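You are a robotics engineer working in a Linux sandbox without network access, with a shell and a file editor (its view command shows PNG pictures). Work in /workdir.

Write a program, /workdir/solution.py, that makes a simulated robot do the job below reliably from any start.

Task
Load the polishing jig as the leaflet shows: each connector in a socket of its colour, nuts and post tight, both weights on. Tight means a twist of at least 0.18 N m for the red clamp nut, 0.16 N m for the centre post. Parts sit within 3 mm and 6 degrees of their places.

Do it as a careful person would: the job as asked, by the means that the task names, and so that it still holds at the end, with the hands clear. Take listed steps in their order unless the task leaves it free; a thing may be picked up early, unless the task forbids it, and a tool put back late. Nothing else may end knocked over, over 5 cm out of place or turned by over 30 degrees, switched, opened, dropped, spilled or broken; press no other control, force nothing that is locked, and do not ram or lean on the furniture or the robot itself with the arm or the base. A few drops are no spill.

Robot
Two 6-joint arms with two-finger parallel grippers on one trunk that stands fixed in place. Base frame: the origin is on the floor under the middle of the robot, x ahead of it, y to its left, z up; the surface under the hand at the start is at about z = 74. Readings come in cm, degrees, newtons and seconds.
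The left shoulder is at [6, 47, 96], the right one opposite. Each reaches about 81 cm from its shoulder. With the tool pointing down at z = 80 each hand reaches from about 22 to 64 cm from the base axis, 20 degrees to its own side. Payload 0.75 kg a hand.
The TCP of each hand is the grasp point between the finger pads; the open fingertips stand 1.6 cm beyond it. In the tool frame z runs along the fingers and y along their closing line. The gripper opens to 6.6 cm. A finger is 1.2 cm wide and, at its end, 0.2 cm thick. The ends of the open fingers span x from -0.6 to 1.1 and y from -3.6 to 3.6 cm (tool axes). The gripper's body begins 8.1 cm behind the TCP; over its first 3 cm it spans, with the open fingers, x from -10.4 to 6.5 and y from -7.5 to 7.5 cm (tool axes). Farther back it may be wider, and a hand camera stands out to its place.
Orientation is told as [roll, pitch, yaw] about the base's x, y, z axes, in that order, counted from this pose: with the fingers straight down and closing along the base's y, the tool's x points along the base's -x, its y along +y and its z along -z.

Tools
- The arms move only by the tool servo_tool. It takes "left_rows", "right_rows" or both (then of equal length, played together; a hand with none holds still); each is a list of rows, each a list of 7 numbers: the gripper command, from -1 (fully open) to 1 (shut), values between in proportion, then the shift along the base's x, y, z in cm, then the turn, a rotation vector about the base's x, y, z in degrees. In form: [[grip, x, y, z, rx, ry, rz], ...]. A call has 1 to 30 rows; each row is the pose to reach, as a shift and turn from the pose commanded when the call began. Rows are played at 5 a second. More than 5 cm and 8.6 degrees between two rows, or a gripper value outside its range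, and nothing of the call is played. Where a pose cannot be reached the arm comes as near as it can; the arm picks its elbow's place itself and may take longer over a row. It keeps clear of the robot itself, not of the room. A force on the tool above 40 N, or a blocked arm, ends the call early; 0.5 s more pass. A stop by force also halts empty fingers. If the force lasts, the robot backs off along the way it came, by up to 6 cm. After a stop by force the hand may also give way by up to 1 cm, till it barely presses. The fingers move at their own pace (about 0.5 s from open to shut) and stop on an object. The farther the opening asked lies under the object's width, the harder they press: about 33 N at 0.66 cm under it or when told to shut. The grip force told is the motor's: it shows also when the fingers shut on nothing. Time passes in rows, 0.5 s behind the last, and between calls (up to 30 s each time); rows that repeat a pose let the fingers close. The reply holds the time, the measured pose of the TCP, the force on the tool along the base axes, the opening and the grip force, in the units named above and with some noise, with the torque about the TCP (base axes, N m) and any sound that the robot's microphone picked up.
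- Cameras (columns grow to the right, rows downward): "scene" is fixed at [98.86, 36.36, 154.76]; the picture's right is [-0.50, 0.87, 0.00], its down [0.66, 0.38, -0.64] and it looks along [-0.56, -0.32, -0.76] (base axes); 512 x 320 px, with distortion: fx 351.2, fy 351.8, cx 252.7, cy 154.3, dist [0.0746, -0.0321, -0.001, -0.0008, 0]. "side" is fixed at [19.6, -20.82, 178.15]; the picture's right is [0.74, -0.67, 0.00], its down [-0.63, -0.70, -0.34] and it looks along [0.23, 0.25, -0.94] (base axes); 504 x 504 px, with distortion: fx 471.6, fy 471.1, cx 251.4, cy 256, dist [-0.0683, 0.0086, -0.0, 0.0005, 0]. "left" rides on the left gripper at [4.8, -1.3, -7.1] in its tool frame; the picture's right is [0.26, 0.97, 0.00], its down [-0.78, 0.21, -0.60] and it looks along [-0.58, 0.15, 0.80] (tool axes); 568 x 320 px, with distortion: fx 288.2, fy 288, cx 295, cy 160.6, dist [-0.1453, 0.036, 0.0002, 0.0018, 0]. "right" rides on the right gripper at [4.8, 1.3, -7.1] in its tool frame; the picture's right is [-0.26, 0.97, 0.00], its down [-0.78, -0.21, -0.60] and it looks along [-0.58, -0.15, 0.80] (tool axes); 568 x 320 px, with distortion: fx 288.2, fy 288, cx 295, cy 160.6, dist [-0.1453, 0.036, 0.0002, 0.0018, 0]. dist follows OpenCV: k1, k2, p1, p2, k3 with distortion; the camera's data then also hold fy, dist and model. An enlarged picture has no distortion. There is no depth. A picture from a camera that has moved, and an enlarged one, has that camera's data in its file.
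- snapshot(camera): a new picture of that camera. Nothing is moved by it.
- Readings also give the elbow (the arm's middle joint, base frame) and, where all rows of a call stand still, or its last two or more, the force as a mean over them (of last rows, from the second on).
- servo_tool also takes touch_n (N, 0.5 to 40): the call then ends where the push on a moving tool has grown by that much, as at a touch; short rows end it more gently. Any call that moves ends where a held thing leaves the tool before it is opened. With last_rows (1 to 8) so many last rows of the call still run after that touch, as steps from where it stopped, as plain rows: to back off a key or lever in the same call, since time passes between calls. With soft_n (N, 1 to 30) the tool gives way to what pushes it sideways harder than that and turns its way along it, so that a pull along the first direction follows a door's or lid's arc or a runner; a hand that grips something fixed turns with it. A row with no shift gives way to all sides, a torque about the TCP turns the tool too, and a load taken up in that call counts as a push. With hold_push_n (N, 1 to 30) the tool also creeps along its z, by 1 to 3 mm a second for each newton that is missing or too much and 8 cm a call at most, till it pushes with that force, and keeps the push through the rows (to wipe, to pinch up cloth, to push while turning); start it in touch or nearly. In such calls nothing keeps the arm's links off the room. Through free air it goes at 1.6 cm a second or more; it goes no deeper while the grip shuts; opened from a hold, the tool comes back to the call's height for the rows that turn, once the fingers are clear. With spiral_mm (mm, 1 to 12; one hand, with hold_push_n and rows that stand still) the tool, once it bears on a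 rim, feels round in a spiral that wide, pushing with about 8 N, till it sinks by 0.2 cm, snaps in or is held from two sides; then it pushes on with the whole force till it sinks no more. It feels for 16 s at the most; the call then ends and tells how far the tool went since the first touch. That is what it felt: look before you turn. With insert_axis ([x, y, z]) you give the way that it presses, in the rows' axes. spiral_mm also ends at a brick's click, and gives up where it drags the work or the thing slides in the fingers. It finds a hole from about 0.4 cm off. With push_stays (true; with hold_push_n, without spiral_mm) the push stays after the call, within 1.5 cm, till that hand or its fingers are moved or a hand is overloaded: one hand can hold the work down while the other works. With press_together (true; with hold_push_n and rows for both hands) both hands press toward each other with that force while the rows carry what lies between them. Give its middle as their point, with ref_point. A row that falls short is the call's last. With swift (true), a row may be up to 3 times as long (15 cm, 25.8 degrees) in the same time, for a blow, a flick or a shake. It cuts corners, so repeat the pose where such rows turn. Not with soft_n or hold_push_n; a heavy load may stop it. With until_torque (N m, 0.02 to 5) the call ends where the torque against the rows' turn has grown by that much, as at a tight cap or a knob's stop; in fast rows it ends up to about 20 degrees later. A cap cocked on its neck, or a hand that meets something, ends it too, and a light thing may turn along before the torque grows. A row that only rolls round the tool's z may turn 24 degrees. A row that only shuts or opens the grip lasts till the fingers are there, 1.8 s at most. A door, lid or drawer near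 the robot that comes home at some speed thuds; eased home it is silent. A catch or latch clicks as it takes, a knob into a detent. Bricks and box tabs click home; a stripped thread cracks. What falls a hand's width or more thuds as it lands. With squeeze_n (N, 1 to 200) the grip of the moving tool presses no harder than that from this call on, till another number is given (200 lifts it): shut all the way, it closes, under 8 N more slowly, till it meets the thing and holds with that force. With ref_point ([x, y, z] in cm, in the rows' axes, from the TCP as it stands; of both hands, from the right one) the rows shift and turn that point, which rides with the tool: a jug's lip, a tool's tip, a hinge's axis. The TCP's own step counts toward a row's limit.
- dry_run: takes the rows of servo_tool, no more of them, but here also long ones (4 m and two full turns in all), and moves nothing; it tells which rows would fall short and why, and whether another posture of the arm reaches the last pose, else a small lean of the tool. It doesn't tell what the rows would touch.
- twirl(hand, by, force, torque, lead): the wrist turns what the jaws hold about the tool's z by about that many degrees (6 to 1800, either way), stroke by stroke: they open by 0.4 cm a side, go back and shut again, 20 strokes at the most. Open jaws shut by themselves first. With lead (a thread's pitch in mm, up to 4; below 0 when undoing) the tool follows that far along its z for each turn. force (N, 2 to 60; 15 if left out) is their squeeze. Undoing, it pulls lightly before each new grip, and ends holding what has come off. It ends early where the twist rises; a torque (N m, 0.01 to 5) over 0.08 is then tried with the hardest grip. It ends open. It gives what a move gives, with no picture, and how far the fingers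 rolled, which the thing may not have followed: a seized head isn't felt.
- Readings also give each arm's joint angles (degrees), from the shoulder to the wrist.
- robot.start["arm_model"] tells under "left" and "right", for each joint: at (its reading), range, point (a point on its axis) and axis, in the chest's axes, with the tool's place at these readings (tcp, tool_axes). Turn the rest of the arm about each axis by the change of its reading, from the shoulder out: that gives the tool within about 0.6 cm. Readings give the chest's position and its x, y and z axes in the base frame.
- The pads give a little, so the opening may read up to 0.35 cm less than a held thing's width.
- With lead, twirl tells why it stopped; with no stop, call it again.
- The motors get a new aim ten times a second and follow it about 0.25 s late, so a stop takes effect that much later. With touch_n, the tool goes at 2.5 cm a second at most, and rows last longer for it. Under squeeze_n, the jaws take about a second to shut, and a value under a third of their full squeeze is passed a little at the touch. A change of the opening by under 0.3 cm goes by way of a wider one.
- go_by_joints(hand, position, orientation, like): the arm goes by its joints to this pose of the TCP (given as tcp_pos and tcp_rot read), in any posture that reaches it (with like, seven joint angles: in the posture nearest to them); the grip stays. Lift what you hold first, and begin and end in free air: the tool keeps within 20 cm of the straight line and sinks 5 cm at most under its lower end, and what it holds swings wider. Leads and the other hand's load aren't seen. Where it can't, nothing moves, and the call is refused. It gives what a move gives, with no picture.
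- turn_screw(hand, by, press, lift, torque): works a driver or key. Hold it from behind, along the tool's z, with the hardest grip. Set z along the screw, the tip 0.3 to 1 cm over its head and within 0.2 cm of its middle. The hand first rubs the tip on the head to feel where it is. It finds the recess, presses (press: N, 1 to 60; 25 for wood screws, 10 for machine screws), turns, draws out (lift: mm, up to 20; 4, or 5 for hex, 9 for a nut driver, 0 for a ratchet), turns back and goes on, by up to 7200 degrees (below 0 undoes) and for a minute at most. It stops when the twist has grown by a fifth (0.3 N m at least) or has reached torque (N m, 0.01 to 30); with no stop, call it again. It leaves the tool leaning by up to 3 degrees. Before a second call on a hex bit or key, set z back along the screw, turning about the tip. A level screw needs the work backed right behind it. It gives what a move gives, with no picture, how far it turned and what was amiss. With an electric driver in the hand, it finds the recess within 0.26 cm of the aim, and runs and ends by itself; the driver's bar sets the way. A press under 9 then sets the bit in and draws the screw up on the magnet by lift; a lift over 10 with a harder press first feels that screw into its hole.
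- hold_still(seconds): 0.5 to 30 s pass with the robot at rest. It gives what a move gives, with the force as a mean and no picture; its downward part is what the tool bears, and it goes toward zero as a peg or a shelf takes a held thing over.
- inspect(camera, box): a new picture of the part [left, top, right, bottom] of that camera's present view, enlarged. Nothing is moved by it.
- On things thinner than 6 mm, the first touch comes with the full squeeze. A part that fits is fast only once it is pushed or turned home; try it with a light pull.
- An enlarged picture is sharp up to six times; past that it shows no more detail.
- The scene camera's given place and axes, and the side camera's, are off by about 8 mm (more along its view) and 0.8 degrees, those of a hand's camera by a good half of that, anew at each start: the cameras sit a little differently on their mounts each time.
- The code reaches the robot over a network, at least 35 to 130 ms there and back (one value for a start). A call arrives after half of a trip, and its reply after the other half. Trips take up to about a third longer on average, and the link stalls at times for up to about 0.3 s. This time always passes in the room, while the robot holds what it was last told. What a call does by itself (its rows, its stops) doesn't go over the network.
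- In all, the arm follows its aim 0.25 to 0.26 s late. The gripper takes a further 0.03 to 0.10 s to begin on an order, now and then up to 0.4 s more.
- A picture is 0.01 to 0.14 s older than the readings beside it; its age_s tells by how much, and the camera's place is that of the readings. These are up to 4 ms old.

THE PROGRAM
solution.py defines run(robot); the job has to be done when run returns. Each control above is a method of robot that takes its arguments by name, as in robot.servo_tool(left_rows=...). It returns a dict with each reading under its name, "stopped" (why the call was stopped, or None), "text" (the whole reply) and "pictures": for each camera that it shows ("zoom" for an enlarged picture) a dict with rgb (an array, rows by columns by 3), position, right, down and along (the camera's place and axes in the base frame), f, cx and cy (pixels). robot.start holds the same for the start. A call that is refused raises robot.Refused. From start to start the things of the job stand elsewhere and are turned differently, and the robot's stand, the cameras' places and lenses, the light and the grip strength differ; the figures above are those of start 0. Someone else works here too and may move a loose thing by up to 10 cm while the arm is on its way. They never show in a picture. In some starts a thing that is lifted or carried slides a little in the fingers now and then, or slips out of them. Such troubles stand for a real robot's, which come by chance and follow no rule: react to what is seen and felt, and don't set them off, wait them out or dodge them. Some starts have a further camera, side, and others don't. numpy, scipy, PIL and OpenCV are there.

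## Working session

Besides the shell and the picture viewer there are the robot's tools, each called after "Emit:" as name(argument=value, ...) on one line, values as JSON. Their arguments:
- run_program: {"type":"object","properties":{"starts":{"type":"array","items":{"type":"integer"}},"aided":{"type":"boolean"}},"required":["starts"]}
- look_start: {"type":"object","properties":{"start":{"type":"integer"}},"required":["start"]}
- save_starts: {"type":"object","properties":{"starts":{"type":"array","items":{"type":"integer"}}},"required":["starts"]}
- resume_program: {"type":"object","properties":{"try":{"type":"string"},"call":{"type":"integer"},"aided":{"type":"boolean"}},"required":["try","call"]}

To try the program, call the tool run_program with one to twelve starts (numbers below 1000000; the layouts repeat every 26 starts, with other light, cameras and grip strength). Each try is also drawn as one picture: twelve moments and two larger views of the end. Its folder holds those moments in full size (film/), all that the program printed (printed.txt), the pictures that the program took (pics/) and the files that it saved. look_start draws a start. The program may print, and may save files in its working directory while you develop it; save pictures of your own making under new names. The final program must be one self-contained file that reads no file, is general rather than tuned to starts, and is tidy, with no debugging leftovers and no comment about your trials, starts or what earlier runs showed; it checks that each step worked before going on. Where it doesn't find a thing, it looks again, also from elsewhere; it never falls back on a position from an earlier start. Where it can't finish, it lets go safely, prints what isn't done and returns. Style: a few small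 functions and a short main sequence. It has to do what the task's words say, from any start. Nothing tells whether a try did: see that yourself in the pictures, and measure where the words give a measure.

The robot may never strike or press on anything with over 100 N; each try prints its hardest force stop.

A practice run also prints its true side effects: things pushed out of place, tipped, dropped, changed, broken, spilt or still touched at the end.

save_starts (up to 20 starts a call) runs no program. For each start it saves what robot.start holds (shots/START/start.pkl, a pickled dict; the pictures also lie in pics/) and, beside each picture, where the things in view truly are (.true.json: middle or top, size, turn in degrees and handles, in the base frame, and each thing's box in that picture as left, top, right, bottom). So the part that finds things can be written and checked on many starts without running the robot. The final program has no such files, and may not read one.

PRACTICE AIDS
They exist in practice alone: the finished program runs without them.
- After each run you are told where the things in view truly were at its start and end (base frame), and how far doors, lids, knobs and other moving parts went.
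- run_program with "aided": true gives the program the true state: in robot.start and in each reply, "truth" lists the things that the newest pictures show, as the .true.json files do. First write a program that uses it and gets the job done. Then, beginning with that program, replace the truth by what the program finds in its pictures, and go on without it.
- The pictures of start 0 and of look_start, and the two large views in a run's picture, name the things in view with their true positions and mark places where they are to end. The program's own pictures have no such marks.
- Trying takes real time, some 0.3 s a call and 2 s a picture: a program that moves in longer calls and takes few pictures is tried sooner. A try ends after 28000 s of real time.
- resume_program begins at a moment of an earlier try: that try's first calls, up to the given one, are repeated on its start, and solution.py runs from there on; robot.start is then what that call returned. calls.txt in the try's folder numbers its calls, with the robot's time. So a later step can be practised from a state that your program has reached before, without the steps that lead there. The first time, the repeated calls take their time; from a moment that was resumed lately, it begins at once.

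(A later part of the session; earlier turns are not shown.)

```bash
cd /workdir && cat src/i_skills.py
```

```text
# ---------------------------------------------------------------- taking and leaving parts

PLAY = spread(0.12, 0.12, 0.08, 0.2, 0.2, 0.6)
SLID = spread(0.3, 0.3, 0.03, 0.5, 0.5, 3)
KNOCKED = spread(0.5, 0.5, 0.2, 8, 8, 10)


def locate(hand, part, things):
    """Correct a loose part's pose from a new picture, first that of the rack if it stands in one."""
    rack = part.base
    if rack and not hand.spot(rack, hand.unsure(rack.T) + SLID, things):
        raise Trouble("the rack is not where it was")
    doubt = spread(0.08, 0.08, 0.03, 0.5, 0.5, 2) if rack else hand.unsure(part.T) + SLID
    if not hand.spot(part, doubt, things, KNOCKED):
        raise Trouble("the part is not where it was")


def reach_for(hand, part, grasp, span, things):
    """Shut the fingers on a part with a grasp that follows it. Tells False if it lies too differently for that."""
    planned = part.T
    set_jaws(hand, gape(span))
    travel(hand, grasp() @ BACK, things)
    locate(hand, part, things)
    if norm(gap(part.T, planned) / (0.8, 0.8, 0.8, 8, 8, 8)) > 1:
        return False
    glide(hand, grasp() @ pose((0, 0, -2.5)))
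    if not hand.spot(part, spread(0.05, 0.05, 0.02, 0.3, 0.3, 1), things):
        raise Trouble("the part is not where it was")
    glide(hand, grasp(), 0.6)
    settle(hand, grasp(), pose(TIP))
    set_jaws(hand, 0)
    return True


def let_go(hand):
    """Open the fingers round the load, and draw them back."""
    if hand.held:
        hand.held.T, hand.held = hand.tool @ hand.hold, None
    set_jaws(hand, gape(hand.width))
    glide(hand, hand.tool @ BACK)


def pick(hand, part, grip, things):
    """Take a part with that grasp. Tells whether the hand has it; one that lifts its rack along is put back."""
    grips, rack = GRIPS[part.kind], part.base
    hand.width, span = grips.widths[grip[0]], grips.spans[grip[0]]
    if not reach_for(hand, part, lambda: tools_for(part, part.T)[grip], span, things):
        return False
    if not hand.holds():
        set_jaws(hand, gape(span))
        glide(hand, hand.tool @ BACK)
        return False
    part.T, start = part.T @ spin(2, grips.skews[grip[0]]), hand.tool
    hand.take(part)
    glide(hand, pose(3 * (part.T[:3, 2] if rack else UP)) @ start, 0.6)
    if rack and tilt_of(hand.sight(rack, hand.unsure(rack.T) + SLID, things, KNOCKED).T) > 5:
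        glide(hand, start, 0.6)
        let_go(hand)
        part.rest_on(rack)
        return False
    hand.feel(things)
    return True


def set_down(hand, end, things):
    """Leave the load on the table at that pose."""
    part, goal = hand.held, lambda height: raised(end @ inv(hand.hold), height)
    travel(hand, goal(3), things)
    hand.feel(things)
    glide(hand, goal(0.5), 0.6)
    settle(hand, goal(0.4), hand.hold)
    hand.tap(1.2)
    let_go(hand)
    if tilt_of(end) > 95:
        part.T = resting(part, carry(end, GRIPS[part.kind].point), heading_of(end[:, 2]), GRIPS[part.kind].lying)
    if not hand.spot(part, SLID, things, KNOCKED):
        raise Trouble("it did not stay where it was put")
    part.cleared = True


def haul(leg, things):
    """Do a rough leg, after which the part lies in some way near its end."""
    hand, part, grasp = leg.hand, leg.part, lambda T: tools_for(leg.mark, T)[leg.grip]
    hand.width, way = GRIPS[leg.mark.kind].widths[0], gap(leg.end, leg.mark.T)[:3]
    if not reach_for(hand, part, lambda: grasp(leg.mark.T), hand.width, things):
        return
    if leg.mark.kind == "hook":
        hand.tap(0.6)
        return hand.follow(hand.true.joints(np.array([pose(s * way - UP) @ hand.tool for s in eased(25)])))
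    hand.held, hand.hold = part, inv(hand.tool) @ part.T
    glide(hand, raised(hand.tool, 3), 0.6)
    travel(hand, raised(grasp(leg.end), 3), things)
    glide(hand, raised(grasp(leg.end), 0.3), 0.6)
    let_go(hand)


# ---------------------------------------------------------------- fitting parts to the jig

PECKS = [np.zeros(3)] * 3 + [carry(spin(2, 137.5 * k), (0.055 * np.sqrt(k), 0, 0)) for k in range(1, 15)]


class Seat(Thing):
    """Where a part belongs, how far above that it first meets the jig, and whether it is screwed down."""

    def __init__(self, name, kind, jig, local, entry):
        super().__init__(SHAPES[kind], jig.T @ local, kind, jig)
        self.name, self.entry, self.threaded, self.part = name, entry, kind in ("nut", "post"), None


def seats_of(jig):
    """All seats, in the leaflet's order."""
    stations = STATIONS.items()
    return [*(Seat(f"a {c} connector", c, jig, at @ socket, 1.1) for c, at in stations for socket in SOCKETS),
            *(Seat(f"the bar on the {c} connectors", "bar", jig, raised(at, 2.46), 2.14) for c, at in stations),
            *(Seat(f"the nut at the {c} connectors", "nut", jig, raised(at, 3.26), 0.6) for c, at in stations),
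            Seat("the centre post", "post", jig, np.eye(4), 0.6),
            Seat("the lower weight", "weight", jig, pose(UP * 7.78), 3.82),
            Seat("the upper weight", "weight", jig, pose(UP * 9.18), 2.42)]


def sight_jig(hand, jig, things, doubt):
    """Correct the jig's pose to where this hand sees it; by more than the doubt only if much of it is in view."""
    fit = hand.sight(jig, doubt, things)
    step = gap(fit.T, jig.T)
    if fit.score > 0.7 and fit.count > (120 if step @ inv(doubt) @ step < 20 else 400):
        jig.T = fit.T


def approach(hand, goal, jig, things):
    """Come to a tool pose over the jig by way of one, further back, from which the jig is seen."""
    behind = -unit((goal() @ hand.mount)[:3, 2] * (1, 1, 0))
    marks = carry(jig.T, jig.shape.edges[::10, :3])
    for far in range(3, 24, 2):
        T = pose(behind * far + UP * 1.5) @ goal()
        if hand.true.room(T) > 2 and hand.camera.shows(marks, T @ hand.mount) > 0.8 \
                and leeway(hand, hand.true.joints(T[None]), things) > 0.8:
            travel(hand, T, things)
            sight_jig(hand, jig, things, PLAY + hand.unsure(jig.T))
            break
    travel(hand, goal(), things)
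    sight_jig(hand, jig, things, PLAY / 3)


def peck(hand, goal):
    """Hover with the load just over where the goal puts it, and come down lightly."""
    drift = hand.drift()
    over = pose(drift * 0.2 / drift[2]) @ goal
    glide(hand, raised(over, 0.1), 0.6)
    settle(hand, over, hand.hold)
    hand.tap(0.65)


def sink(hand, seat):
    """Press the load down till it stays, and longer if that is half way. Tells how far above its seat that is."""
    above, stalls = lambda: gap(hand.tool @ hand.hold, seat.T)[2], 0
    while stalls < (4 if 0.3 < above() < seat.entry - 0.3 else 2):
        height = above()
        aim = max(height - 0.35 - 0.25 * stalls, -0.3 - 0.2 * stalls)
        hand.trim(raised(seat.T @ inv(hand.hold), aim), hand.hold, FINE, pressing=True)
        stalls = stalls + 1 if height - above() < 0.1 else 0
    return above()


def miss_of(hand, seat, things):
    """How far beside and how high above its seat the load is seen."""
    hand.feel(things, seat.base)
    miss = gap(hand.tool @ hand.hold, seat.T)
    return norm(miss[:2]), miss[2]


def slides_home(hand, seat, things):
    """Press a load home if it has entered or stands right over its seat. Tells whether it is home."""
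    aside, above = miss_of(hand, seat, things)
    return above < seat.entry + np.interp(aside, (0.05, 0.2), (0.08, -0.15)) and sink(hand, seat) < 0.3


def catches(hand, seat, things):
    """Turn a load onto its thread if it stands on the stud. Tells whether it stays there; if not, it is turned free."""
    on_stud = lambda: np.all(np.less(miss_of(hand, seat, things), (0.25, seat.entry + 0.3)))
    if not on_stud():
        return False
    orbit(hand, hand.held, raised(hand.tool, -0.08), -45, 4)
    if on_stud():
        return True
    orbit(hand, hand.held, hand.tool, 60, 4)
    return False


def feel_in(hand, seat, goal, things):
    """Peck round the seat till the load goes on."""
    for aside in PECKS:
        if hand.true.room(goal(seat.entry + 0.9)) < 0.5:
            break
        peck(hand, pose(aside) @ goal(seat.entry))
        if (catches if seat.threaded else slides_home)(hand, seat, things):
            return
        glide(hand, raised(hand.tool, 0.7), 0.6)
        hand.feel(things, seat.base)
    raise Trouble("it would not go on")


def insert(hand, seat, things):
    """Leave the load on its seat. One that slides out of the fingers there is left for a look to judge."""
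    jig, part, goal = seat.base, hand.held, lambda height: raised(seat.T @ inv(hand.hold), height)
    approach(hand, lambda: goal(seat.entry + 0.9), jig, things)
    hand.feel(things, jig)
    try:
        feel_in(hand, seat, goal, things)
    except Trouble:
        if hand.holds():
            raise
    hand.held, seat.part, part.T = None, part, raised(seat.T, seat.entry * seat.threaded)
    part.rest_on(jig)
    let_go(hand)


def gauge(hand, seat, things):
    """How high a seat's part stands over it; None if the part is not seen upright there."""
    part = seat.part
    sight_jig(hand, seat.base, things, PLAY)
    part.T = raised(seat.T, gap(part.T, seat.T)[2])
    views = hand.onlooker.views(seat.base, carry(part.T, part.shape.edges[:, :3]), hand.body() + things)
    fit = hand.sight(part, spread(0.04, 0.04, 0.3, 1.5, 1.5, 2), things, views=views)
    if fit.score < 0.55 or fit.count < 30 or tilt_of(inv(seat.T) @ fit.T) > 5:
        return None
    part.T = raised(seat.T, gap(fit.T, seat.T)[2])
    return gap(fit.T, seat.T)[2]


def stands(hand, seat, things, highest):
    """Whether a seat's part is seen on it, at most so high, with looks from elsewhere if the first leaves doubt."""
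    seen = False
    for turn in (None, -40, 40, 0):
        if turn is not None:
            goal = outlook(hand, seat.T[:3, 3], things, turn, 20, 20)
            if goal is None:
                continue
            travel(hand, goal, things)
        height = gauge(hand, seat, things)
        seen = seen or height is not None
        if height is not None and -0.25 < height < highest:
            return True
    if not (seen and seat.threaded):
        seat.part = None
    return False


# ---------------------------------------------------------------- screwing

# Twists in N m, beyond what the joints' friction shows.
LOADED, TIGHT, HARDEST = 0.08, 0.2, 0.35


def widest_arc(hands, seat, things):
    """Hand and slant for the longest clockwise stroke on a seat's part, and the azimuths where it starts and ends."""
    others, arcs = [thing for thing in things if thing is not seat.part], []
    for hand in hands:
        costs = grasp_costs(hand, seat.part, pose(seat.T[:3, 3]), others)
        tools = pose(seat.T[:3, 3]) @ GRIPS[seat.kind].poses
        *_, bend, roll = np.moveaxis(hand.true.joints(tools), -1, 0)
        costs[(bend < 18) | (np.abs(roll) > 140) | (hand.true.room(tools) < 2.5)] = np.inf
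        worst = np.maximum.accumulate([np.roll(costs, k, axis=0) for k in range(10)])
        worth = np.where(worst < 7, 15 * np.arange(10)[:, None, None] - 4 * worst, -np.inf)
        steps, azimuth, slant = np.unravel_index(worth.argmax(), worth.shape)
        arcs.append((worth.max(), hand, slant, AZIMUTHS[azimuth], AZIMUTHS[azimuth] - 15 * steps))
    worth, *arc = max(arcs, key=lambda arc: arc[0])
    if worth < 0:
        raise Trouble("no room to turn it")
    return arc


def orbit(hand, part, start, angle, pace=6):
    """Turn the tool from a pose about the upright through a part. Tells the twist that it then reads."""
    centre = pose(part.T[:3, 3])
    path = centre @ spin(2, np.linspace(0, angle, int(abs(angle) / pace) + 2)[1:]) @ inv(centre) @ start
    hand.follow(hand.true.joints(path)[np.minimum.accumulate(hand.true.room(path)) > -0.5])
    return hand.reply[hand.name + "_torque"][2]


def stroke(hand, part, grasp, idle, step):
    """Grip a part and turn it clockwise in steps, till it is tight or the arc ends. Tells the twists on the way."""
    first = azimuth = max(idle) + 15
    settle(hand, grasp(first), pose(TIP), FINE * 2)
    set_jaws(hand, 0)
    if not hand.holds():
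        raise Trouble("the fingers missed it")
    twists = []
    while azimuth - step in idle and max(twists, default=0) < HARDEST:
        twists.append(orbit(hand, part, grasp(azimuth), -step) - idle[azimuth - step])
        azimuth -= step
    set_jaws(hand, gape(hand.width))
    part.T = raised(part.T, (azimuth - first) / 3600)
    orbit(hand, part, grasp(azimuth), first - azimuth, 7)
    return twists


def screw(hand, seat, slant, first, last, things):
    """Turn a seat's part down its thread, in small steps near the end, till two strokes find it tight."""
    part, peaks = seat.part, []
    grasp = lambda azimuth: pose(part.T[:3, 3]) @ spin(2, azimuth) @ GRIPS[part.kind].poses[0, slant]
    hand.width = GRIPS[part.kind].widths[0]
    set_jaws(hand, gape(hand.width))
    approach(hand, lambda: grasp(first) @ BACK, seat.base, things)
    glide(hand, grasp(first), 0.8)
    idle = {azimuth - 15: orbit(hand, part, grasp(azimuth), -15) for azimuth in range(first, last, -15)}
    orbit(hand, part, grasp(last), first - last, 7)
    for turned in range(0, 3600, first - last):
        if turned % 450 < first - last:
            height = gauge(hand, seat, things)
            if height is not None and height > max(seat.entry + 0.15 - turned / 3600, 0.25):
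                raise Trouble("it does not go down its thread")
        twists = stroke(hand, part, grasp, idle, 15 if peaks or gap(part.T, seat.T)[2] < 0.09 else first - last)
        peaks = peaks + [max(twists)] if max(twists) > TIGHT or np.mean(twists) > LOADED else []
        if np.greater(peaks, TIGHT).sum() == 2:
            break
    else:
        if len(peaks) < 7:
            raise Trouble("it did not get tight")
        print(f"The fingers slip on {seat.name} at about {max(peaks):.2f} N m.")
    glide(hand, hand.tool @ BACK)


def fasten(hands, hand, seat, things):
    """Screw a seat's part down if it is threaded, and make sure that it sits there."""
    if seat.threaded:
        if not stands(hand, seat, things, seat.entry + 0.2):
            raise Trouble("it is not on its thread")
        hand, *arc = widest_arc(hands, seat, things)
        park([other for other in hands if other is not hand], things)
        screw(hand, seat, *arc, things)
    if not stands(hand, seat, things, 0.25):
        raise Trouble("it does not sit right")
    seat.part.T = seat.T
```

```bash
cd /workdir && cp -r src tmp/src_v8 && cat src/b_models.py src/c_vision.py
```

```text
# ---------------------------------------------------------------- the things of the job

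GREEN, WHITE = np.array([0.23, 0.5, 0.39]), np.array([0.85, 0.85, 0.83])
BLACK, RED, GOLD = np.array([0.14, 0.14, 0.15]), np.array([0.85, 0.1, 0.1]), np.array([0.9, 0.75, 0.3])
MIRROR = np.full(3, np.nan)
PLASTIC = {"blue": np.array([0.15, 0.22, 0.8]), "beige": np.array([0.85, 0.73, 0.5]),
           "teal": np.array([0.1, 0.62, 0.62])}

PLATE_TOP = TABLE + 2.2
STATIONS = {colour: spin(2, 120 * k) @ pose((3.8, 0, 0)) @ spin(2, 90) for k, colour in enumerate(PLASTIC)}
SOCKETS = [pose((x, 0, 0)) for x in (-1.9, 1.9)]
HOLDERS = [pose((x, y, 0.6)) for x, y in product((-3.6, 0, 3.6), (-2, 2))]


def rectangle(x, y, z):
    return np.array([(-x, -y, z), (x, -y, z), (x, y, z), (-x, y, z), (-x, -y, z)]) * [0.5, 0.5, 1]


def jig_shape():
    """The plate in its nest; the origin is the middle of its top, with the blue station along x."""
    rim = [carry(spin(2, a), (6.4, 0, 0)) for a in range(30, 391, 60)]
    shape = Shape(0.15).solid([p - UP * z for p in rim[:6] for z in (0, 1.2)], WHITE, False).outline(rim)
    shape.box((15, 15, 1), -2.2, BLACK, edged=False).box((2.4, 19.6, 0.7), -2.2, BLACK, edged=False)
    for colour, station in STATIONS.items():
        for socket in SOCKETS:
            shape.box((1.57, 1.41, 1.1), 0, PLASTIC[colour], station @ socket)
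            shape.outline(carry(station @ socket, rectangle(1.19, 1.03, 1.1)), drawn=True)
        x, y = station[:2, 3]
        shape.round(0.28, 0, 0.28, 3.78, MIRROR, x, y, (False, False)).circle(x, y, 3.87, 0.2, drawn=True)
    return shape.round(0.39, 0, 0.39, 0.5, MIRROR, rims=(False, False))


def rack_shape():
    shape = Shape(0.15).box((12.3, 8.9, 0.6), 0, WHITE)
    for holder in HOLDERS:
        shape.box((1.62, 1.45, 0.8), 0, WHITE * 0.9, holder)
    return shape


def connector_shape(colour):
    shape = Shape(0.07).box((0.917, 0.755, 1.27), 0, colour).box((0.981, 0.811, 1.186), 1.27, colour)
    shape.round(0.265, 2.456, 0.265, 3.27, MIRROR, rims=(False, False))
    shape.round(0.265, 3.27, 0.154, 4.59, MIRROR, rims=(False, False))
    return shape.round(0.154, 4.59, 0.154, 4.6, WHITE, rims=(False, True), sides=False)


def bar_shape():
    shape = Shape(0.1).box((5.6, 1.8, 0.8), 0, BLACK)
    for (x, radius), z in product(((-1.9, 0.345), (0, 0.375), (1.9, 0.345)), (0, 0.8)):
        shape.circle(x, 0, z, radius, drawn=True)
    return shape


def nut_shape():
    shape = Shape(0.09).round(0.79, 0.02, 0.79, 0.22, RED).round(0.54, 0.22, 0.54, 1.87, RED, rims=(False, False))
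    return shape.round(1.28, 1.87, 1.28, 2.8, RED).round(1.28, 2.8, 1.2, 2.9, RED, rims=(False, True), sides=False)


def post_shape():
    shape = Shape(0.12).round(0.89, 0, 0.89, 1.07, MIRROR).round(0.89, 1.07, 0.8, 1.22, MIRROR, rims=(False, True))
    shape.round(0.8, 1.22, 0.8, 6.76, MIRROR, rims=(False, False)).round(1.49, 6.76, 1.49, 7.68, MIRROR)
    shape.round(1.49, 7.68, 1.38, 7.78, WHITE, rims=(False, True), sides=False)
    shape.round(0.48, 7.78, 0.48, 11.25, MIRROR, rims=(False, False))
    return shape.round(0.48, 11.25, 0.28, 11.6, MIRROR, rims=(False, True), sides=False)


def weight_shape():
    shape = Shape(0.14).round(2.39, 0.06, 2.39, 1.32, MIRROR, rims=(True, False))
    shape.round(2.39, 1.32, 2.36, 1.37, GOLD, rims=(False, True), sides=False)
    return shape.circle(0, 0, 1.37, 0.64, drawn=True).circle(0, 0, 0.06, 0.64, drawn=True)


def board_shape(length, width, pins):
    shape = Shape(0.2).box((length, width, 0.6), 0, WHITE)
    for x, radius, top in pins:
        shape.round(radius, 0.6, radius, top, WHITE, x, rims=(False, False), sides=False)
    return shape


def leaflet_shape():
    """The sheet and its prop; the origin is the middle of its lower edge."""
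    face = [(15, -21, 26.6), (0, -21, 0), (0, 21, 0), (15, 21, 26.6)]
    return Shape(0.4).solid(face + [(19, y, z) for _, y, z in face], WHITE, False).outline(face)


STAND = Thing(Shape(0.5).box((30, 130, 10), 0, BLACK), pose((5, 0, TABLE)), "stand")
SHAPES = {"jig": jig_shape(), "leaflet": leaflet_shape(), "rack": rack_shape(),
          "nut rest": board_shape(16.4, 4.8, [(x, 0.25, 1.3) for x in (-5.8, 0, 5.8)]),
          "post rest": board_shape(5, 5, [(0, 0.35, 1.6)]),
          "bar": bar_shape(), "nut": nut_shape(), "post": post_shape(), "weight": weight_shape(),
          **{name: connector_shape(colour) for name, colour in PLASTIC.items()}}


# ---------------------------------------------------------------- the gripper, in its tool frame

OPEN = 6.6
TIP = np.array([0.34, 0, 1.55])


@cache
def jaws(opening):
    """Both fingers at an opening, which is best rounded to a tenth of a millimetre."""
    tip = np.array([(x, y, TIP[2]) for x in (-0.17, 0.85) for y in (0, 0.16)])
    root = np.array([(-2.35, 0.605, -5.65), (-2.35, 3.0, -5.65), (1.97, 0.437, -3.65), (1.97, 2.27, -3.65)])
    slide = np.array([(x, y, z) for y in (0.5, 2.7)
                      for x, z in ((-2.4, -7.5), (-2.4, -5.6), (2, -3.65), (3.05, -4.8), (3.05, -5.8), (2, -7.5))])
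    shape = Shape(0.08)
    for side in (-1, 1):
        ends, starts, carriage = ((part + (0, opening / 2, 0)) * (1, side, 1) for part in (tip, root, slide))
        shape.solid(np.r_[ends, starts], BLACK, False).solid(carriage, BLACK, False).outline(ends[[0, 2, 3, 1]])
        for k in (0, 2, 3):
            shape.outline([ends[k], ends[k] + (starts[k] - ends[k]) * 3.5 / (ends[k, 2] - starts[k, 2])])
    return shape


def palm_shape(side):
    """Rail, wrist and both cameras."""
    shape = Shape(0.3).box((4.4, 15, 3.2), -10.6, BLACK, edged=False).box((6.5, 7, 13), -23, BLACK, edged=False)
    shape.box((5, 4.6, 4.4), -13.8, BLACK, pose((-7.9, 0, 0)), False)
    return shape.box((4.6, 2.2, 2.2), -8.8, BLACK, pose((4.3, 1.4 * side, 0)), False)


# ---------------------------------------------------------------- pictures

SHADE = 0.5


class View:
    """An undistorted picture with the pose of its camera (x right, y down, z along)."""

    def __init__(self, picture, T=None):
        self.rgb = picture["rgb"].astype(np.float32) / 255
        self.f, self.centre = picture["f"], np.array([picture["cx"], picture["cy"]])
        self.size = np.array(self.rgb.shape[1::-1])
        self.T = camera_pose(picture) if T is None else T
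        self.blurs = {}

    def project(self, points):
        local = carry(inv(self.T), points)
        return self.centre + self.f * local[..., :2] / np.maximum(local[..., 2:], 0.1)

    def rays(self, pixels):
        flat = (np.asarray(pixels, float) - self.centre) / self.f
        return np.concatenate([flat, np.ones_like(flat[..., :1])], axis=-1) @ self.T[:3, :3].T

    def on_level(self, pixels, z):
        rays = self.rays(pixels)
        return self.T[:3, 3] + rays * ((z - self.T[2, 3]) / np.minimum(rays[..., 2:], -1e-3))

    def holds(self, pixels, margin=3):
        return ((pixels > margin) & (pixels < self.size - 1 - margin)).all(axis=-1)

    def colours(self, pixels, blur):
        """Colours at a two-dimensional array of pixels."""
        if blur not in self.blurs:
            self.blurs[blur] = cv2.GaussianBlur(self.rgb, (0, 0), blur)
        return cv2.remap(self.blurs[blur], pixels.astype(np.float32), None, cv2.INTER_LINEAR,
                         borderMode=cv2.BORDER_REPLICATE)


def camera_pose(picture):
    T = pose(picture["position"])
    T[:3, :3] = Rotation.from_matrix(np.c_[picture["right"], picture["down"], picture["along"]]).as_matrix()
    return T


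def render(view, things, pixels):
    """Depth, expected colour and index of the thing (-1 for the table) at these pixels."""
    rays, eye = view.rays(pixels), view.T[:3, 3]
    depth, colour, which = np.full(len(rays), np.inf), np.tile(GREEN, (len(rays), 1)), np.full(len(rays), -1)
    for index, thing in enumerate(things):
        shape, T = thing.shape, thing.T
        middle, radius = carry(T, (shape.low + shape.high) / 2), norm(shape.high - shape.low) / 2
        near = np.flatnonzero(norm(np.cross(unit(rays), middle - eye)) < radius)
        if len(near):
            far, plane = shape.cast(carry(inv(T), eye), rays[near] @ T[:3, :3])
            front = far < depth[near]
            near, plane = near[front], plane[front]
            light = 0.55 + 0.45 * np.clip(shape.planes[plane, :3] @ T[2, :3], -0.4, 1)
            depth[near], colour[near], which[near] = far[front], shape.colours[plane] * light[:, None], index
    return depth, colour, which


class Edges:
    """The edge points of a shape at T that a view should show, and the step in colour expected across each."""

    def __init__(self, view, shape, T, others, most=500):
        found = shape.contour(carry(inv(T), view.T[:3, 3]))
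        world = carry(T, found[:, :3])
        pixels = view.project(world)
        tangent = view.project(world + 0.01 * found[:, 3:6] @ T[:3, :3].T) - pixels
        depth = carry(inv(view.T), world)[:, 2]
        keep = np.flatnonzero(view.holds(pixels) & (depth > 2) & (norm(tangent) * depth / view.f > 0.002))
        if len(keep) > 3 * most:
            keep = keep[np.linspace(0, len(keep) - 1, 3 * most).astype(int)]
        bodies = [Thing(shape, T), *others]
        keep = keep[render(view, bodies, pixels[keep])[0] > depth[keep] - 0.08]
        normal = unit(tangent[keep]) @ [[0, 1], [-1, 0]]
        reach = np.maximum(1.5, 0.05 * view.f / depth[keep])[:, None]
        sides = [render(view, bodies, pixels[keep] + side * reach * normal) for side in (-1, 1)]
        step = sides[1][1] - sides[0][1]
        drawn = found[keep, 6] > 0
        good = (drawn | ~(norm(step) < 0.04)) & np.all([(s[2] < 1) | (s[0] > depth[keep]) for s in sides], axis=0)
        self.blind = (drawn | np.isnan(step[:, 0]))[good]
        before, after = (np.nan_to_num(side[1][good]) for side in sides)
        self.steps = np.stack([unit(after - before), 0.85 * unit(after - SHADE * before),
                               0.85 * unit(SHADE * after - before)], axis=-1).astype(np.float32)
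        self.outward = ((sides[0][2] == 0) * 1.0 - (sides[1][2] == 0))[good]
        self.view, self.ray = view, T[:3, 3] - view.T[:3, 3]
        self.pixels, self.normal = pixels[keep[good]], normal[good]
        self.moves = self.jacobian(world[keep[good]], T[:3, 3])

    def jacobian(self, points, origin):
        """How far each point moves in the picture (right, down) for a small step of the pose."""
        local, axes = carry(inv(self.view.T), points), self.view.T[:3, :3].T
        by_shift = (axes[:2] - (local[:, :2] / local[:, 2:])[:, :, None] * axes[2]) * (self.view.f / local[:, 2:, None])
        return np.concatenate([by_shift, np.radians(np.cross((points - origin)[:, None], by_shift))], axis=2)

    def match(self, steps, some=slice(None)):
        """How well steps in colour (point, sample, channel) agree with the expected ones."""
        size = np.sqrt(np.einsum("psc,psc->ps", steps, steps)) + 1e-6
        along = np.maximum((steps @ self.steps[some]).max(axis=-1), 0)
        return np.where(self.blind[some, None], 0.7 * size, along * along / size)

    def seek(self, reach):
        """Find, so many pixels along each point's normal at most, the likeliest edge: its offset and strength."""
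        stride = max(reach / 10, 0.5)
        offsets = np.arange(-12, 13) * stride
        line = self.pixels[:, None] + offsets[:, None] * self.normal[:, None]
        aside = 1.2 * (self.normal @ [[0, 1], [-1, 0]])[:, None]
        colours = sum(self.view.colours(line + k * aside, max(0.7, round(stride * 0.7, 1))) for k in (-1, 0, 1)) / 3
        score = self.match(colours[:, 4:] - colours[:, :-4])
        peak = (score[:, 1:-1] >= score[:, :-2]) & (score[:, 1:-1] >= score[:, 2:])
        best = (peak * np.sqrt(score[:, 1:-1]) * np.exp(-0.7 * (offsets[3:-3] / reach) ** 2)).argmax(axis=1)
        a, b, c = (score[np.arange(len(score)), best + k] for k in range(3))
        shift = np.clip(0.5 * (a - c) / np.minimum(a - 2 * b + c, -1e-6), -0.5, 0.5)
        self.reach, self.offset, self.strength = reach, offsets[best + 3] + shift * stride, b * peak.any(axis=1)
        self.slopes = np.einsum("pi,pik->pk", self.normal, self.moves)

    def vote(self, step, width):
        """The normal equations of the edges that agree with a step, allowing that blur swells or shrinks an outline."""
        trust = np.clip(self.strength / 0.08 - 0.2, 0, 1) * min(1, 60 / len(self.offset)) / (0.15 + self.reach / 8) ** 2
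        weight = trust / (1 + ((self.offset - self.slopes @ step) / (width * max(self.reach, 2.5))) ** 2) ** 2
        columns = np.c_[self.slopes, self.offset, self.outward]
        sums = columns.T * weight @ columns
        sums -= np.outer(sums[7], sums[7]) / (sums[7, 7] + 4)
        return sums[:6, :6], sums[:6, 6]

    def found(self, step):
        """Which points lie on an edge after a step."""
        close = max(1.2, 0.03 * self.view.f / norm(self.ray))
        return (np.abs(self.offset - self.slopes @ step) < close) & (self.strength > 0.025)


class Fit:
    """A shape's pose T as some views show it, the doubt that is left, and the share of its edges found (score)."""

    def __init__(self, views, shape, guess, doubt, others=(), start=None, reaches=(12, 8, 5, 3, 2)):
        self.T, self.score, self.count = guess if start is None else start, 0.0, 0
        prior = inv(doubt + 1e-8 * np.eye(6))
        for reach in reaches:
            seen = [Edges(view, shape, self.T, others) for view in views]
            seen = [edges for edges in seen if len(edges.pixels) >= 12]
            if not seen:
                self.score = 0.0
                return
            scales = np.array([edges.view.f / norm(edges.ray) for edges in seen])
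            for edges, scale in zip(seen, scales / scales.max()):
                edges.seek(max(2, reach * scale))
            step, pull = np.zeros(6), prior @ gap(guess, self.T)
            for width in (1, 0.7, 0.5, 0.35, 0.3, 0.3):
                info, push = map(sum, zip(*(edges.vote(step, width) for edges in seen)))
                step = np.linalg.solve(info + prior, push + pull)
            found = np.concatenate([edges.found(step) for edges in seen])
            self.T, self.doubt = nudge(self.T, step), inv(info + prior)
            self.count, self.score = len(found), found.mean()


def search(view, shape, guess, doubt, others=(), keep=3):
    """Poses within the doubt about a guess at which the picture looks most like the shape."""
    edges = Edges(view, shape, guess, others, 200)
    if len(edges.pixels) < 12:
        return []
    some = np.linspace(0, len(edges.pixels) - 1, 110).astype(int)
    root = np.linalg.cholesky(doubt + 1e-8 * np.eye(6))
    pixels, moves, normal = edges.pixels[some], edges.moves[some] @ root, edges.normal[some, None]
    _, sizes, axes = np.linalg.svd(moves.reshape(-1, 6) / np.sqrt(len(some)), full_matrices=False)
    rng = np.random.default_rng(0)
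    tries = np.r_[np.zeros((1, 6)), rng.normal(size=(2500, 6))]
    for width in np.clip(sizes[0] / 4, 2, min(12, max(2, np.ptp(pixels, axis=0).min() / 6))) * np.array([1, .7, .5]):
        at = pixels[:, None] + (moves @ tries.T).transpose(0, 2, 1)
        sides = [view.colours(at + k * max(width, 1.5) * normal, round(max(width * 0.6, 0.7), 1)) for k in (-1, 1)]
        score = np.sqrt(np.minimum(edges.match(sides[1] - sides[0], some), 0.4)).mean(axis=0)
        best = tries[np.argsort(0.002 * (tries ** 2).sum(axis=1) - score)[:40]]
        scatter = rng.normal(size=(1200, 6)) * np.minimum(0.7 * width / (sizes + 1e-6), 0.6)
        tries = np.r_[best, np.repeat(best, 30, axis=0) + scatter @ axes]
    chosen = []
    for one in best:
        if all(norm((one - other) @ axes.T * sizes) > 6 for other in chosen):
            chosen.append(one)
    return [nudge(guess, root @ one) for one in chosen[:keep]]


def find(views, shape, guess, doubt, others=(), enough=0.85, loose=None):
    """The best fit of a shape within the doubt about a guess; with more doubt (loose) if that fits far better."""
    best = Fit(views, shape, guess, doubt, others)
    for view in views:
        for start in search(view, shape, guess, doubt, others) if best.score < enough else ():
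            fit = Fit(views, shape, guess, doubt, others, start, (8, 5, 3, 2))
            if fit.score * np.sqrt(fit.count) > best.score * np.sqrt(best.count):
                best = fit
    if loose is not None and best.score < 0.78:
        wide = find(views, shape, guess, doubt + loose, others)
        if wide.score > best.score + 0.1:
            return wide
    return best
```

```bash
cd /workdir && cat src/h_survey.py src/j_main.py
```

```text
# ---------------------------------------------------------------- finding things on the table

LOOKOUTS = [(25, 20, 30), (40, 10, -30), (30, 45, 75), (45, 25, -15), (25, 55, 75), (40, 30, -30), (25, 5, -15)]
TURNS = (0, 22, -22)

# What gives a thing away: its kind, a patch's tint, length and width, the height on the thing's axis where
# the patch's middle lies, and the ways it may rest (heading from the patch's long side, tilt, roll).
FLAT = [(0, 0, 0)]
SIGNS = [("jig", "white", (9.5, 16), (8, 15), 0, FLAT),
         ("rack", "white", (11, 15), (7.5, 11), 0.6, FLAT),
         ("nut rest", "white", (15, 18.5), (4, 7), 0.6, FLAT),
         ("post rest", "white", (4.3, 6.3), (4, 6), 0.6, FLAT),
         ("weight", "gold", (3.9, 6), (3.3, 5.5), 1.2, FLAT),
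         ("weight", "white", (4.2, 5.3), (4, 5.1), 1.3, FLAT),
         ("weight", "odd", (5, 7), (4.6, 6), 0.8, FLAT),
         ("nut", "red", (1.9, 5.5), (1.3, 3.6), 2, [*FLAT, (0, 180, 0), *product(range(0, 360, 60), [75], [0])]),
         ("bar", "black", (4.5, 7.5), (0.8, 3.4), 0.4, [*FLAT, (90, 90, 90)]),
         ("post", "white", (2, 4.2), (1.7, 3.6), 7.7, FLAT),
         ("post", "odd", (7, 14), (0.8, 4), 5.8, [(0, 85, 0), (180, 85, 0)]),
         ("post", "odd", (5, 25), (1.2, 5), 0, FLAT),
         *[(colour, colour, (0.7, 3.8), (0.5, 1.8), 1.3, [*product((0, 45, 90, 135), [0], [0]),
                                                          *product((0, 180), [90], (0, 90))]) for colour in PLASTIC]]


def tints(rgb):
    """Masks of a picture's colours, with the green mat as the measure of brightness and cast."""
    rgb = cv2.GaussianBlur(rgb, (0, 0), 0.7)
    hue, saturation, value = cv2.split(cv2.cvtColor(rgb, cv2.COLOR_RGB2HSV))
    green = (np.abs(hue - 150) < 17) & (saturation > 0.35) & (value > 0.15)
    mat = np.median(rgb[green], axis=0) if green.mean() > 0.02 else GREEN
    rgb = (rgb / mat * GREEN / GREEN[1]).astype(np.float32)
    hue, saturation, value = cv2.split(cv2.cvtColor(rgb, cv2.COLOR_RGB2HSV))
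    vivid, yellow = (saturation > 0.42) & (value > 0.3), (np.abs(hue - 48) < 22) & (value > 0.55)
    return {"red": vivid & (np.abs(hue - 180) > 160), "blue": vivid & (np.abs(hue - 232) < 22),
            "teal": vivid & (np.abs(hue - 186) < 17), "black": (value < 0.55) & (saturation * value < 0.17),
            "gold": yellow & (saturation > 0.25), "beige": yellow & (saturation > 0.14),
            "white": (saturation < 0.25) & (value > 0.85), "odd": ~green | (np.abs(value - 1) > 0.25)}


def disc(radius):
    return cv2.getStructuringElement(cv2.MORPH_ELLIPSE, (2 * radius + 1,) * 2)


def grown(mask, radius):
    return cv2.dilate(mask.astype(np.uint8), disc(radius)) > 0


class Overview:
    """A wide picture in which the known things are set apart from the new."""

    def __init__(self, eye, things, points=None):
        self.eye, self.view = eye, eye.view(points)
        self.tints = tints(self.view.rgb)
        self.grid = np.dstack(np.meshgrid(*map(np.arange, self.view.size)))
        self.hidden = grown(self.expect(eye.body()[:1])[1], 6)
        self.hidden[[0, -1]] = self.hidden[:, [0, -1]] = True
        self.explain(things)

    def expect(self, things):
        """The picture that these things would give, and where they would be in it."""
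        coarse = self.grid[::2, ::2]
        _, colour, which = render(self.view, things, coarse.reshape(-1, 2) + 0.5)
        layers = np.c_[colour, which >= 0].astype(np.float32).reshape(*coarse.shape[:2], 4)
        layers = cv2.resize(layers, self.view.size.tolist(), interpolation=cv2.INTER_NEAREST)
        return layers[..., :3], layers[..., 3] > 0

    def explain(self, things):
        """Keep, of each tint, what the known things do not account for."""
        colour, _ = self.expect(things)
        anything = np.isnan(colour[..., 0]) | self.expect([t for t in things if t.kind in ("leaflet", "stand")])[1]
        known = tints(np.nan_to_num(colour))
        self.new = {tint: mask & ~grown(known[tint] | anything, 4) for tint, mask in self.tints.items()}

    def patches(self, tint, level, smooth):
        """Whole patches of a tint as they would lie at a level: outline, pose of the middle, length and width."""
        filled = np.zeros(self.hidden.shape, np.uint8)
        outlines = lambda mask: cv2.findContours(mask, cv2.RETR_EXTERNAL, cv2.CHAIN_APPROX_NONE)[0]
        cv2.drawContours(filled, outlines((self.new[tint] & ~self.hidden).astype(np.uint8)), -1, 1, -1)
        rim = grown(self.hidden, 1)
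        for outline in outlines(cv2.morphologyEx(filled, cv2.MORPH_OPEN, disc(smooth))):
            pixels = outline[:, 0]
            (x, y), (a, b), angle = cv2.minAreaRect(self.view.on_level(pixels, level)[:, :2].astype(np.float32))
            if 21 < x < 82 and abs(y) < 58 and rim[pixels[:, 1], pixels[:, 0]].mean() < 0.12:
                yield outline, pose((x, y, level)) @ spin(2, angle + 90 * (b > a)), max(a, b), min(a, b)

    def leaflets(self):
        """Poses of the leaflet, from the lower edge of a large white patch and either end of it."""
        table = self.view.on_level(self.grid, TABLE)
        sheet = self.new["white"] & ~self.hidden & (table[..., 0] < 85) & (np.abs(table[..., 1]) < 45)
        for outline in cv2.findContours(sheet.astype(np.uint8), cv2.RETR_EXTERNAL, cv2.CHAIN_APPROX_NONE)[0]:
            points = table[outline[:, 0, 1], outline[:, 0, 0], :2].astype(np.float32)
            if cv2.contourArea(points) > 170:
                corners = cv2.approxPolyDP(cv2.convexHull(points), 0.7, True)[:, 0]
                sides = [(a, b) for a, b in zip(corners, np.roll(corners, -1, axis=0)) if a[1] - b[1] > 10]
                if sides:
                    a, b = min(sides, key=lambda side: abs(side[0][0] - side[1][0]) / (side[0][1] - side[1][1]))
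                    turn = spin(2, heading_of(a - b) - 90)
                    yield [pose((*end, TABLE)) @ turn @ pose((0, y, 0)) for end, y in ((a, -21), (b, 21))]

    def guesses(self, kind):
        """For each patch that might be a thing of that kind, the poses it could have."""
        if kind == "leaflet":
            yield from self.leaflets()
        for _, tint, lengths, widths, height, rests in (sign for sign in SIGNS if sign[0] == kind):
            marks = [spin(2, a) @ spin(1, b) @ spin(2, c) @ pose(-UP * height) for a, b, c in rests]
            levels = [-height_of(SHAPES[kind], mark) for mark in marks]
            for outline, T, length, width in self.patches(tint, levels[0], 4 if tint == "white" else 1):
                if lengths[0] < length < lengths[1] and widths[0] < width < widths[1]:
                    if kind == "jig":
                        T = self.toward_blue(outline, T)
                    elif height == 0:
                        T = T @ pose((np.sign(carry(inv(T), self.view.T[:3, 3])[0]) * (length / 2 - 1), 0, 0))
                    if T is not None:
                        yield [self.slid(T, level - levels[0]) @ mark for mark, level in zip(marks, levels)]

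    def toward_blue(self, outline, T):
        """The pose of the jig's plate with this outline, turned to its blue sockets."""
        inside = cv2.fillConvexPoly(np.zeros(self.hidden.shape, np.uint8), cv2.convexHull(outline), 1)
        blue = self.view.on_level(self.grid[self.tints["blue"] & grown(inside, 4)], PLATE_TOP + 0.8)
        if len(blue) < 20 or self.tints["black"][grown(inside, 6) & (inside == 0)].mean() < 0.4:
            return None
        (x, y), _ = cv2.minEnclosingCircle(self.view.on_level(outline[:, 0], PLATE_TOP)[:, :2].astype(np.float32))
        return pose((x, y, PLATE_TOP)) @ spin(2, heading_of((blue.min(axis=0) + blue.max(axis=0)) / 2 - (x, y, 0)))

    def slid(self, T, height):
        """T moved along the line of sight till it is so much higher."""
        ray = self.view.T[:3, 3] - T[:3, 3]
        return pose(ray * height / ray[2]) @ T

    def rested(self, shape, T, things):
        """T moved along the line of sight till the shape rests on the table or on what lies there."""
        T = self.slid(T, -height_of(shape, T))
        poses = np.array([self.slid(T, height) for height in np.arange(0, 3.5, 0.1)])
        points, free = carry(poses, shape.skin), np.ones(len(poses), bool)
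        for thing in things:
            if thing.kind in ("jig", "rack", "nut rest", "post rest"):
                free &= thing.shape.clearance(carry(inv(thing.T), points)).min(axis=1) > -0.09
        return poses[free.argmax()]

    def identify(self, kind, guesses, things):
        """The fit of a thing of that kind to a close picture, if one of the guesses leads to a good one."""
        eye, shape, loose = self.eye, SHAPES[kind], kind in GRIPS
        guesses = [self.rested(shape, T, things) if loose else T for T in guesses]
        view = eye.view(np.concatenate([carry(T, shape.edges[:, :3]) for T in guesses]), 1.2)
        unsure = eye.unsure(guesses[0]).diagonal()
        ray = gap(self.slid(guesses[0], 1), guesses[0])
        doubt = spread(0.35, 0.35, 0.02, *np.sqrt(unsure[3:5]), 5) + np.outer(ray, ray) * (unsure[2] + 0.04)
        others, askew = eye.body()[:1] + things, spread(0.2, 0.2, 0, 12, 12, 15) if loose else None
        fits = [find([view], shape, T, doubt, others, loose=askew) for T in guesses]
        fit = max(fits, key=lambda fit: fit.score * fit.count ** 0.25)
        if fit.score < (0.62 if loose else 0.55) or fit.count < 60:
            return None
        if loose:
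            fit.T = self.rested(shape, fit.T, things)
        return fit


def connectors_in(rack, hand, things):
    """The connectors newly seen in a rack, each known by the colour that shows where its body should be."""
    points, found = carry(rack.T, rack.shape.skin), []
    in_view = hand.camera.shows(points, hand.tool @ hand.mount) > 0.8
    if not (in_view and hand.spot(rack, hand.unsure(rack.T) + SLID, things)):
        return found
    view = hand.view(points, 3)
    masks, dummies = tints(view.rgb), [Thing(SHAPES["blue"], rack.T @ holder) for holder in HOLDERS]
    pixels = np.dstack(np.meshgrid(*(np.arange(0, n, 2) for n in view.size))).reshape(-1, 2)
    _, colour, which = render(view, [*dummies, rack, *hand.body()[:1]], pixels)
    for k, dummy in enumerate(dummies):
        x, y = pixels[(which == k) & ~np.isnan(colour[:, 0])].T
        shares = {name: masks["gold" if name == "beige" else name][y, x].sum() for name in PLASTIC}
        name = max(shares, key=shares.get)
        if shares[name] > 0.2 * len(x) + 5 and is_new(name, dummy.T, things):
            found.append(Thing(SHAPES[name], dummy.T, name, rack))
    return found


def is_new(kind, T, things):
    return all(norm(gap(T, thing.T)[:3]) > 1.5 for thing in things if thing.kind == kind)


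def lookouts(hand, things, turn):
    """Take a hand from one high place to the next, turned so far from its usual heading, and give the overviews."""
    set_jaws(hand, OPEN)
    for x, y, heading in LOOKOUTS:
        travel(hand, pose((x, -y * hand.side, 106)) @ spin(2, (heading + turn) * hand.side) @ DOWN, things)
        yield Overview(hand, things)


def overviews(hands, things):
    """Wide pictures by both hands and by the onlooker, in rounds that differ."""
    for turn in TURNS:
        for hand in hands:
            yield from lookouts(hand, things, turn)
            park([hand], things)
        for x, y in product((38, 62), (-34, 0, 34)):
            yield Overview(hands[0].onlooker, things, rectangle(34, 44, TABLE) + (x, y, 0))


def gather(overview, kind, count, things):
    """Add the things of a kind that an overview shows, up to a count in all."""
    for guesses in list(overview.guesses(kind)):
        if sum(thing.kind == kind for thing in things) < count:
            fit = overview.identify(kind, guesses, things)
            if fit and is_new(kind, fit.T, things):
                things.append(Thing(SHAPES[kind], fit.T, kind))
                overview.explain(things)


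def survey(hands, things, wanted):
    """Look over the table till it holds the wanted number of things of each kind."""
    missing = lambda: {kind for kind in wanted if sum(thing.kind == kind for thing in things) < wanted[kind]}
    for overview in overviews(hands, things) if missing() else ():
        for kind in wanted:
            if kind in missing() and (overview.eye in hands or kind in GRIPS):
                gather(overview, kind, wanted[kind], things)
            if kind == "rack" and overview.eye in hands and missing() & set(PLASTIC):
                for rack in [thing for thing in things if thing.kind == kind]:
                    things += connectors_in(rack, overview.eye, things)
                overview.explain(things)
        if not missing():
            break
    park(hands, things)


def take_stock(hands, things, wanted):
    """Find the wanted things: first the leaflet and the rack, whose colours could be taken for those of loose parts."""
    for kinds in (["leaflet"], ["rack"], wanted):
        survey(hands, things, {kind: wanted[kind] for kind in kinds})


# ---------------------------------------------------------------- teaching the arms their errors

HIGH_LOOKS = [(0, 15, 30, 0), (-45, 15, 30, 0), (0, 15, 28, -35), (0, 15, 28, 35), (45, 20, 30, 0)]
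LOW_LOOKS = [(0, 25, 19, 0), (-50, 25, 19, 0), (-25, 15, 18, -30), (25, 15, 18, 30), (55, 25, 19, 0), (20, 45, 19, 0)]


def study(hand, jig, things, looks, floor):
    """Look at the jig from several sides, learning from each look."""
    for turn, slant, far, roll in looks:
        goal = outlook(hand, jig.T[:3, 3], things, turn * hand.side, slant, far, roll, floor)
        if goal is not None:
            travel(hand, goal, things)
            fit = hand.sight(jig, hand.unsure(jig.T), things, spread(0.5, 0.5, 0.5, 1, 1, 1))
            if fit.score > 0.75 and fit.count > 200:
                hand.learn(fit, jig)
    travel(hand, parking(hand), things)


def first_sight(hand):
    """Find the camera's mount, and then the jig as the untaught arm sees it."""
    mounted = False
    for turn in TURNS:
        for overview in lookouts(hand, [STAND], turn):
            if not mounted and hand.find_mount():
                mounted, overview = True, Overview(hand, [STAND])
            for guesses in overview.guesses("jig") if mounted else ():
                fit = overview.identify("jig", guesses, [])
                if fit and fit.score > 0.8:
                    return fit
    raise Trouble("the jig was not found")


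def find_jig(hands):
    """Find the jig and teach both arms on it, so that they agree on where things are."""
    jig = None
    for hand in hands:
        fit = first_sight(hand)
        jig = jig or Thing(SHAPES["jig"], pose((*fit.T[:2, 3], PLATE_TOP)) @ spin(2, heading_of(fit.T[:, 0])), "jig")
        hand.learn(fit, jig)
        study(hand, jig, [STAND, jig], HIGH_LOOKS, TABLE + 17)
        if len(hand.lessons) < 4:
            raise Trouble("the jig was not seen well")
        if hand is hands[0]:
            x, y, _, _, _, turn = hand.true.errors[14:]
            jig.T = hand.told.foot @ spin(2, -turn) @ pose((-x, -y, 0)) @ inv(hand.told.foot) @ jig.T
            hand.refit(jig)
    return jig


# ---------------------------------------------------------------- the job

WANTED = {"leaflet": 1, "rack": 1, "nut rest": 1, "post rest": 1, "weight": 2, "nut": 3, "bar": 3, "post": 1,
          **dict.fromkeys(PLASTIC, 2)}


def clearing_leg(hands, seats, things):
    """A leg that takes a part out of the way or brings it within reach, if one has to be."""
    loose = [part for part in things if part.kind in GRIPS and not part.base and not part.cleared]
    for part in sorted(loose, key=lambda part: -part.shape.high[2]):
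        leg = None
        if hardship(hands, part, things) == HOPELESS:
            leg = rough_plan(hands, part, things)
        elif in_the_way(hands, part, seats, things):
            leg = plan(hands, part, next(seat for seat in seats if seat.kind == part.kind), things, (1, 3))
        if leg and np.isfinite(leg.cost):
            return leg
        part.cleared = True
    return None


def next_leg(hands, seat, things):
    """The next leg of the part that is easiest to bring to a seat: straight, with stopovers or roughly."""
    parts = [part for part in things if part.kind == seat.kind and part.base is not seat.base]
    if not parts:
        raise Trouble("no such part was found")
    for planner, limit in ((lambda part: plan(hands, part, seat, things, (0, 0)), DETOUR + 3),
                           (lambda part: plan(hands, part, seat, things), np.inf),
                           (lambda part: rough_plan(hands, part, things), np.inf)):
        leg = min(map(planner, parts), key=lambda leg: leg.cost)
        if leg.cost < limit:
            return leg
    raise Trouble("no way to reach it")


def clear_off(hands, things):
    """Put down what the hands hold, and take them out of the way."""
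    for hand in hands:
        with suppress(Trouble):
            if hand.held and hand.holds():
                glide(hand, raised(hand.tool, 6))
                hand.swing(hand.joints)
                set_down(hand, nearest_stopover(hand, things), things)
        hand.held = None
        with suppress(Trouble):
            if leeway(hand, hand.joints[None], things) < 3:
                let_go(hand)
        with suppress(Trouble):
            park([hand], things)
        with suppress(Trouble):
            hand.swing(hand.told.joints(parking(hand)))


def recover(hands, part, things):
    """Clear off, forget where a part was, along with its rack if it stood in one, and look for it anew."""
    clear_off(hands, things)
    wanted = {kind: count if kind in GRIPS else sum(thing.kind == kind for thing in things)
              for kind, count in WANTED.items()}
    if part:
        gone = part.base if part.base and part.base.kind == "rack" else part
        things[:] = [thing for thing in things if gone not in (thing, thing.base)]
    with suppress(Trouble):
        take_stock(hands, things, wanted)


def carry_out(hands, leg, seat, things):
    """Move a part by one leg, which may end on the seat."""
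    park([hand for hand in hands if hand is not leg.hand], things)
    if leg.mark:
        haul(leg, things)
        recover(hands, leg.part, things)
    elif pick(leg.hand, leg.part, leg.grip, things):
        if norm(gap(leg.end, seat.T)[:3]) > 0.1:
            set_down(leg.hand, leg.end, things)
        else:
            seat.T = leg.end
            insert(leg.hand, seat, things)


def fill(hands, seats, things):
    """Bring a part to the first of the open seats and fasten it, by as many legs and tries as it takes."""
    hand, seat = hands[0], seats[0]
    for _ in range(20):
        part = seat.part
        try:
            if not part:
                leg = clearing_leg(hands, seats, things) or next_leg(hands, seat, things)
                hand, part = leg.hand, leg.part
                carry_out(hands, leg, seat, things)
            if seat.part:
                return fasten(hands, hand, seat, things)
        except Trouble as trouble:
            print(f"Trouble with {seat.name}: {trouble}.")
            recover(hands, None if seat.part else part, things)
    raise Trouble("it did not work in several tries")


def get_ready(hands, things):
    """Find the jig and all other things, and teach the arms. Tells the jig."""
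    for hand in hands:
        hand.swing(hand.told.joints(parking(hand)))
    jig = find_jig(hands)
    things.append(jig)
    hands[0].onlooker.views(jig, jig.T[None, :3, 3], things)
    take_stock(hands, things, WANTED)
    for hand in hands:
        study(hand, jig, things, LOW_LOOKS, TABLE)
    return jig


def run(robot):
    onlooker = Onlooker(robot)
    hands, things, seats = [Hand(robot, name, onlooker) for name in ("left", "right")], [STAND], []
    try:
        seats = seats_of(get_ready(hands, things))
        while seats:
            fill(hands, seats, things)
            seats.pop(0)
        print("The jig is loaded.")
    except Exception as trouble:
        print(f"Stopped: {trouble}. Not done: {', '.join(seat.name for seat in seats) or 'the whole job'}.")
    clear_off(hands, things)
```

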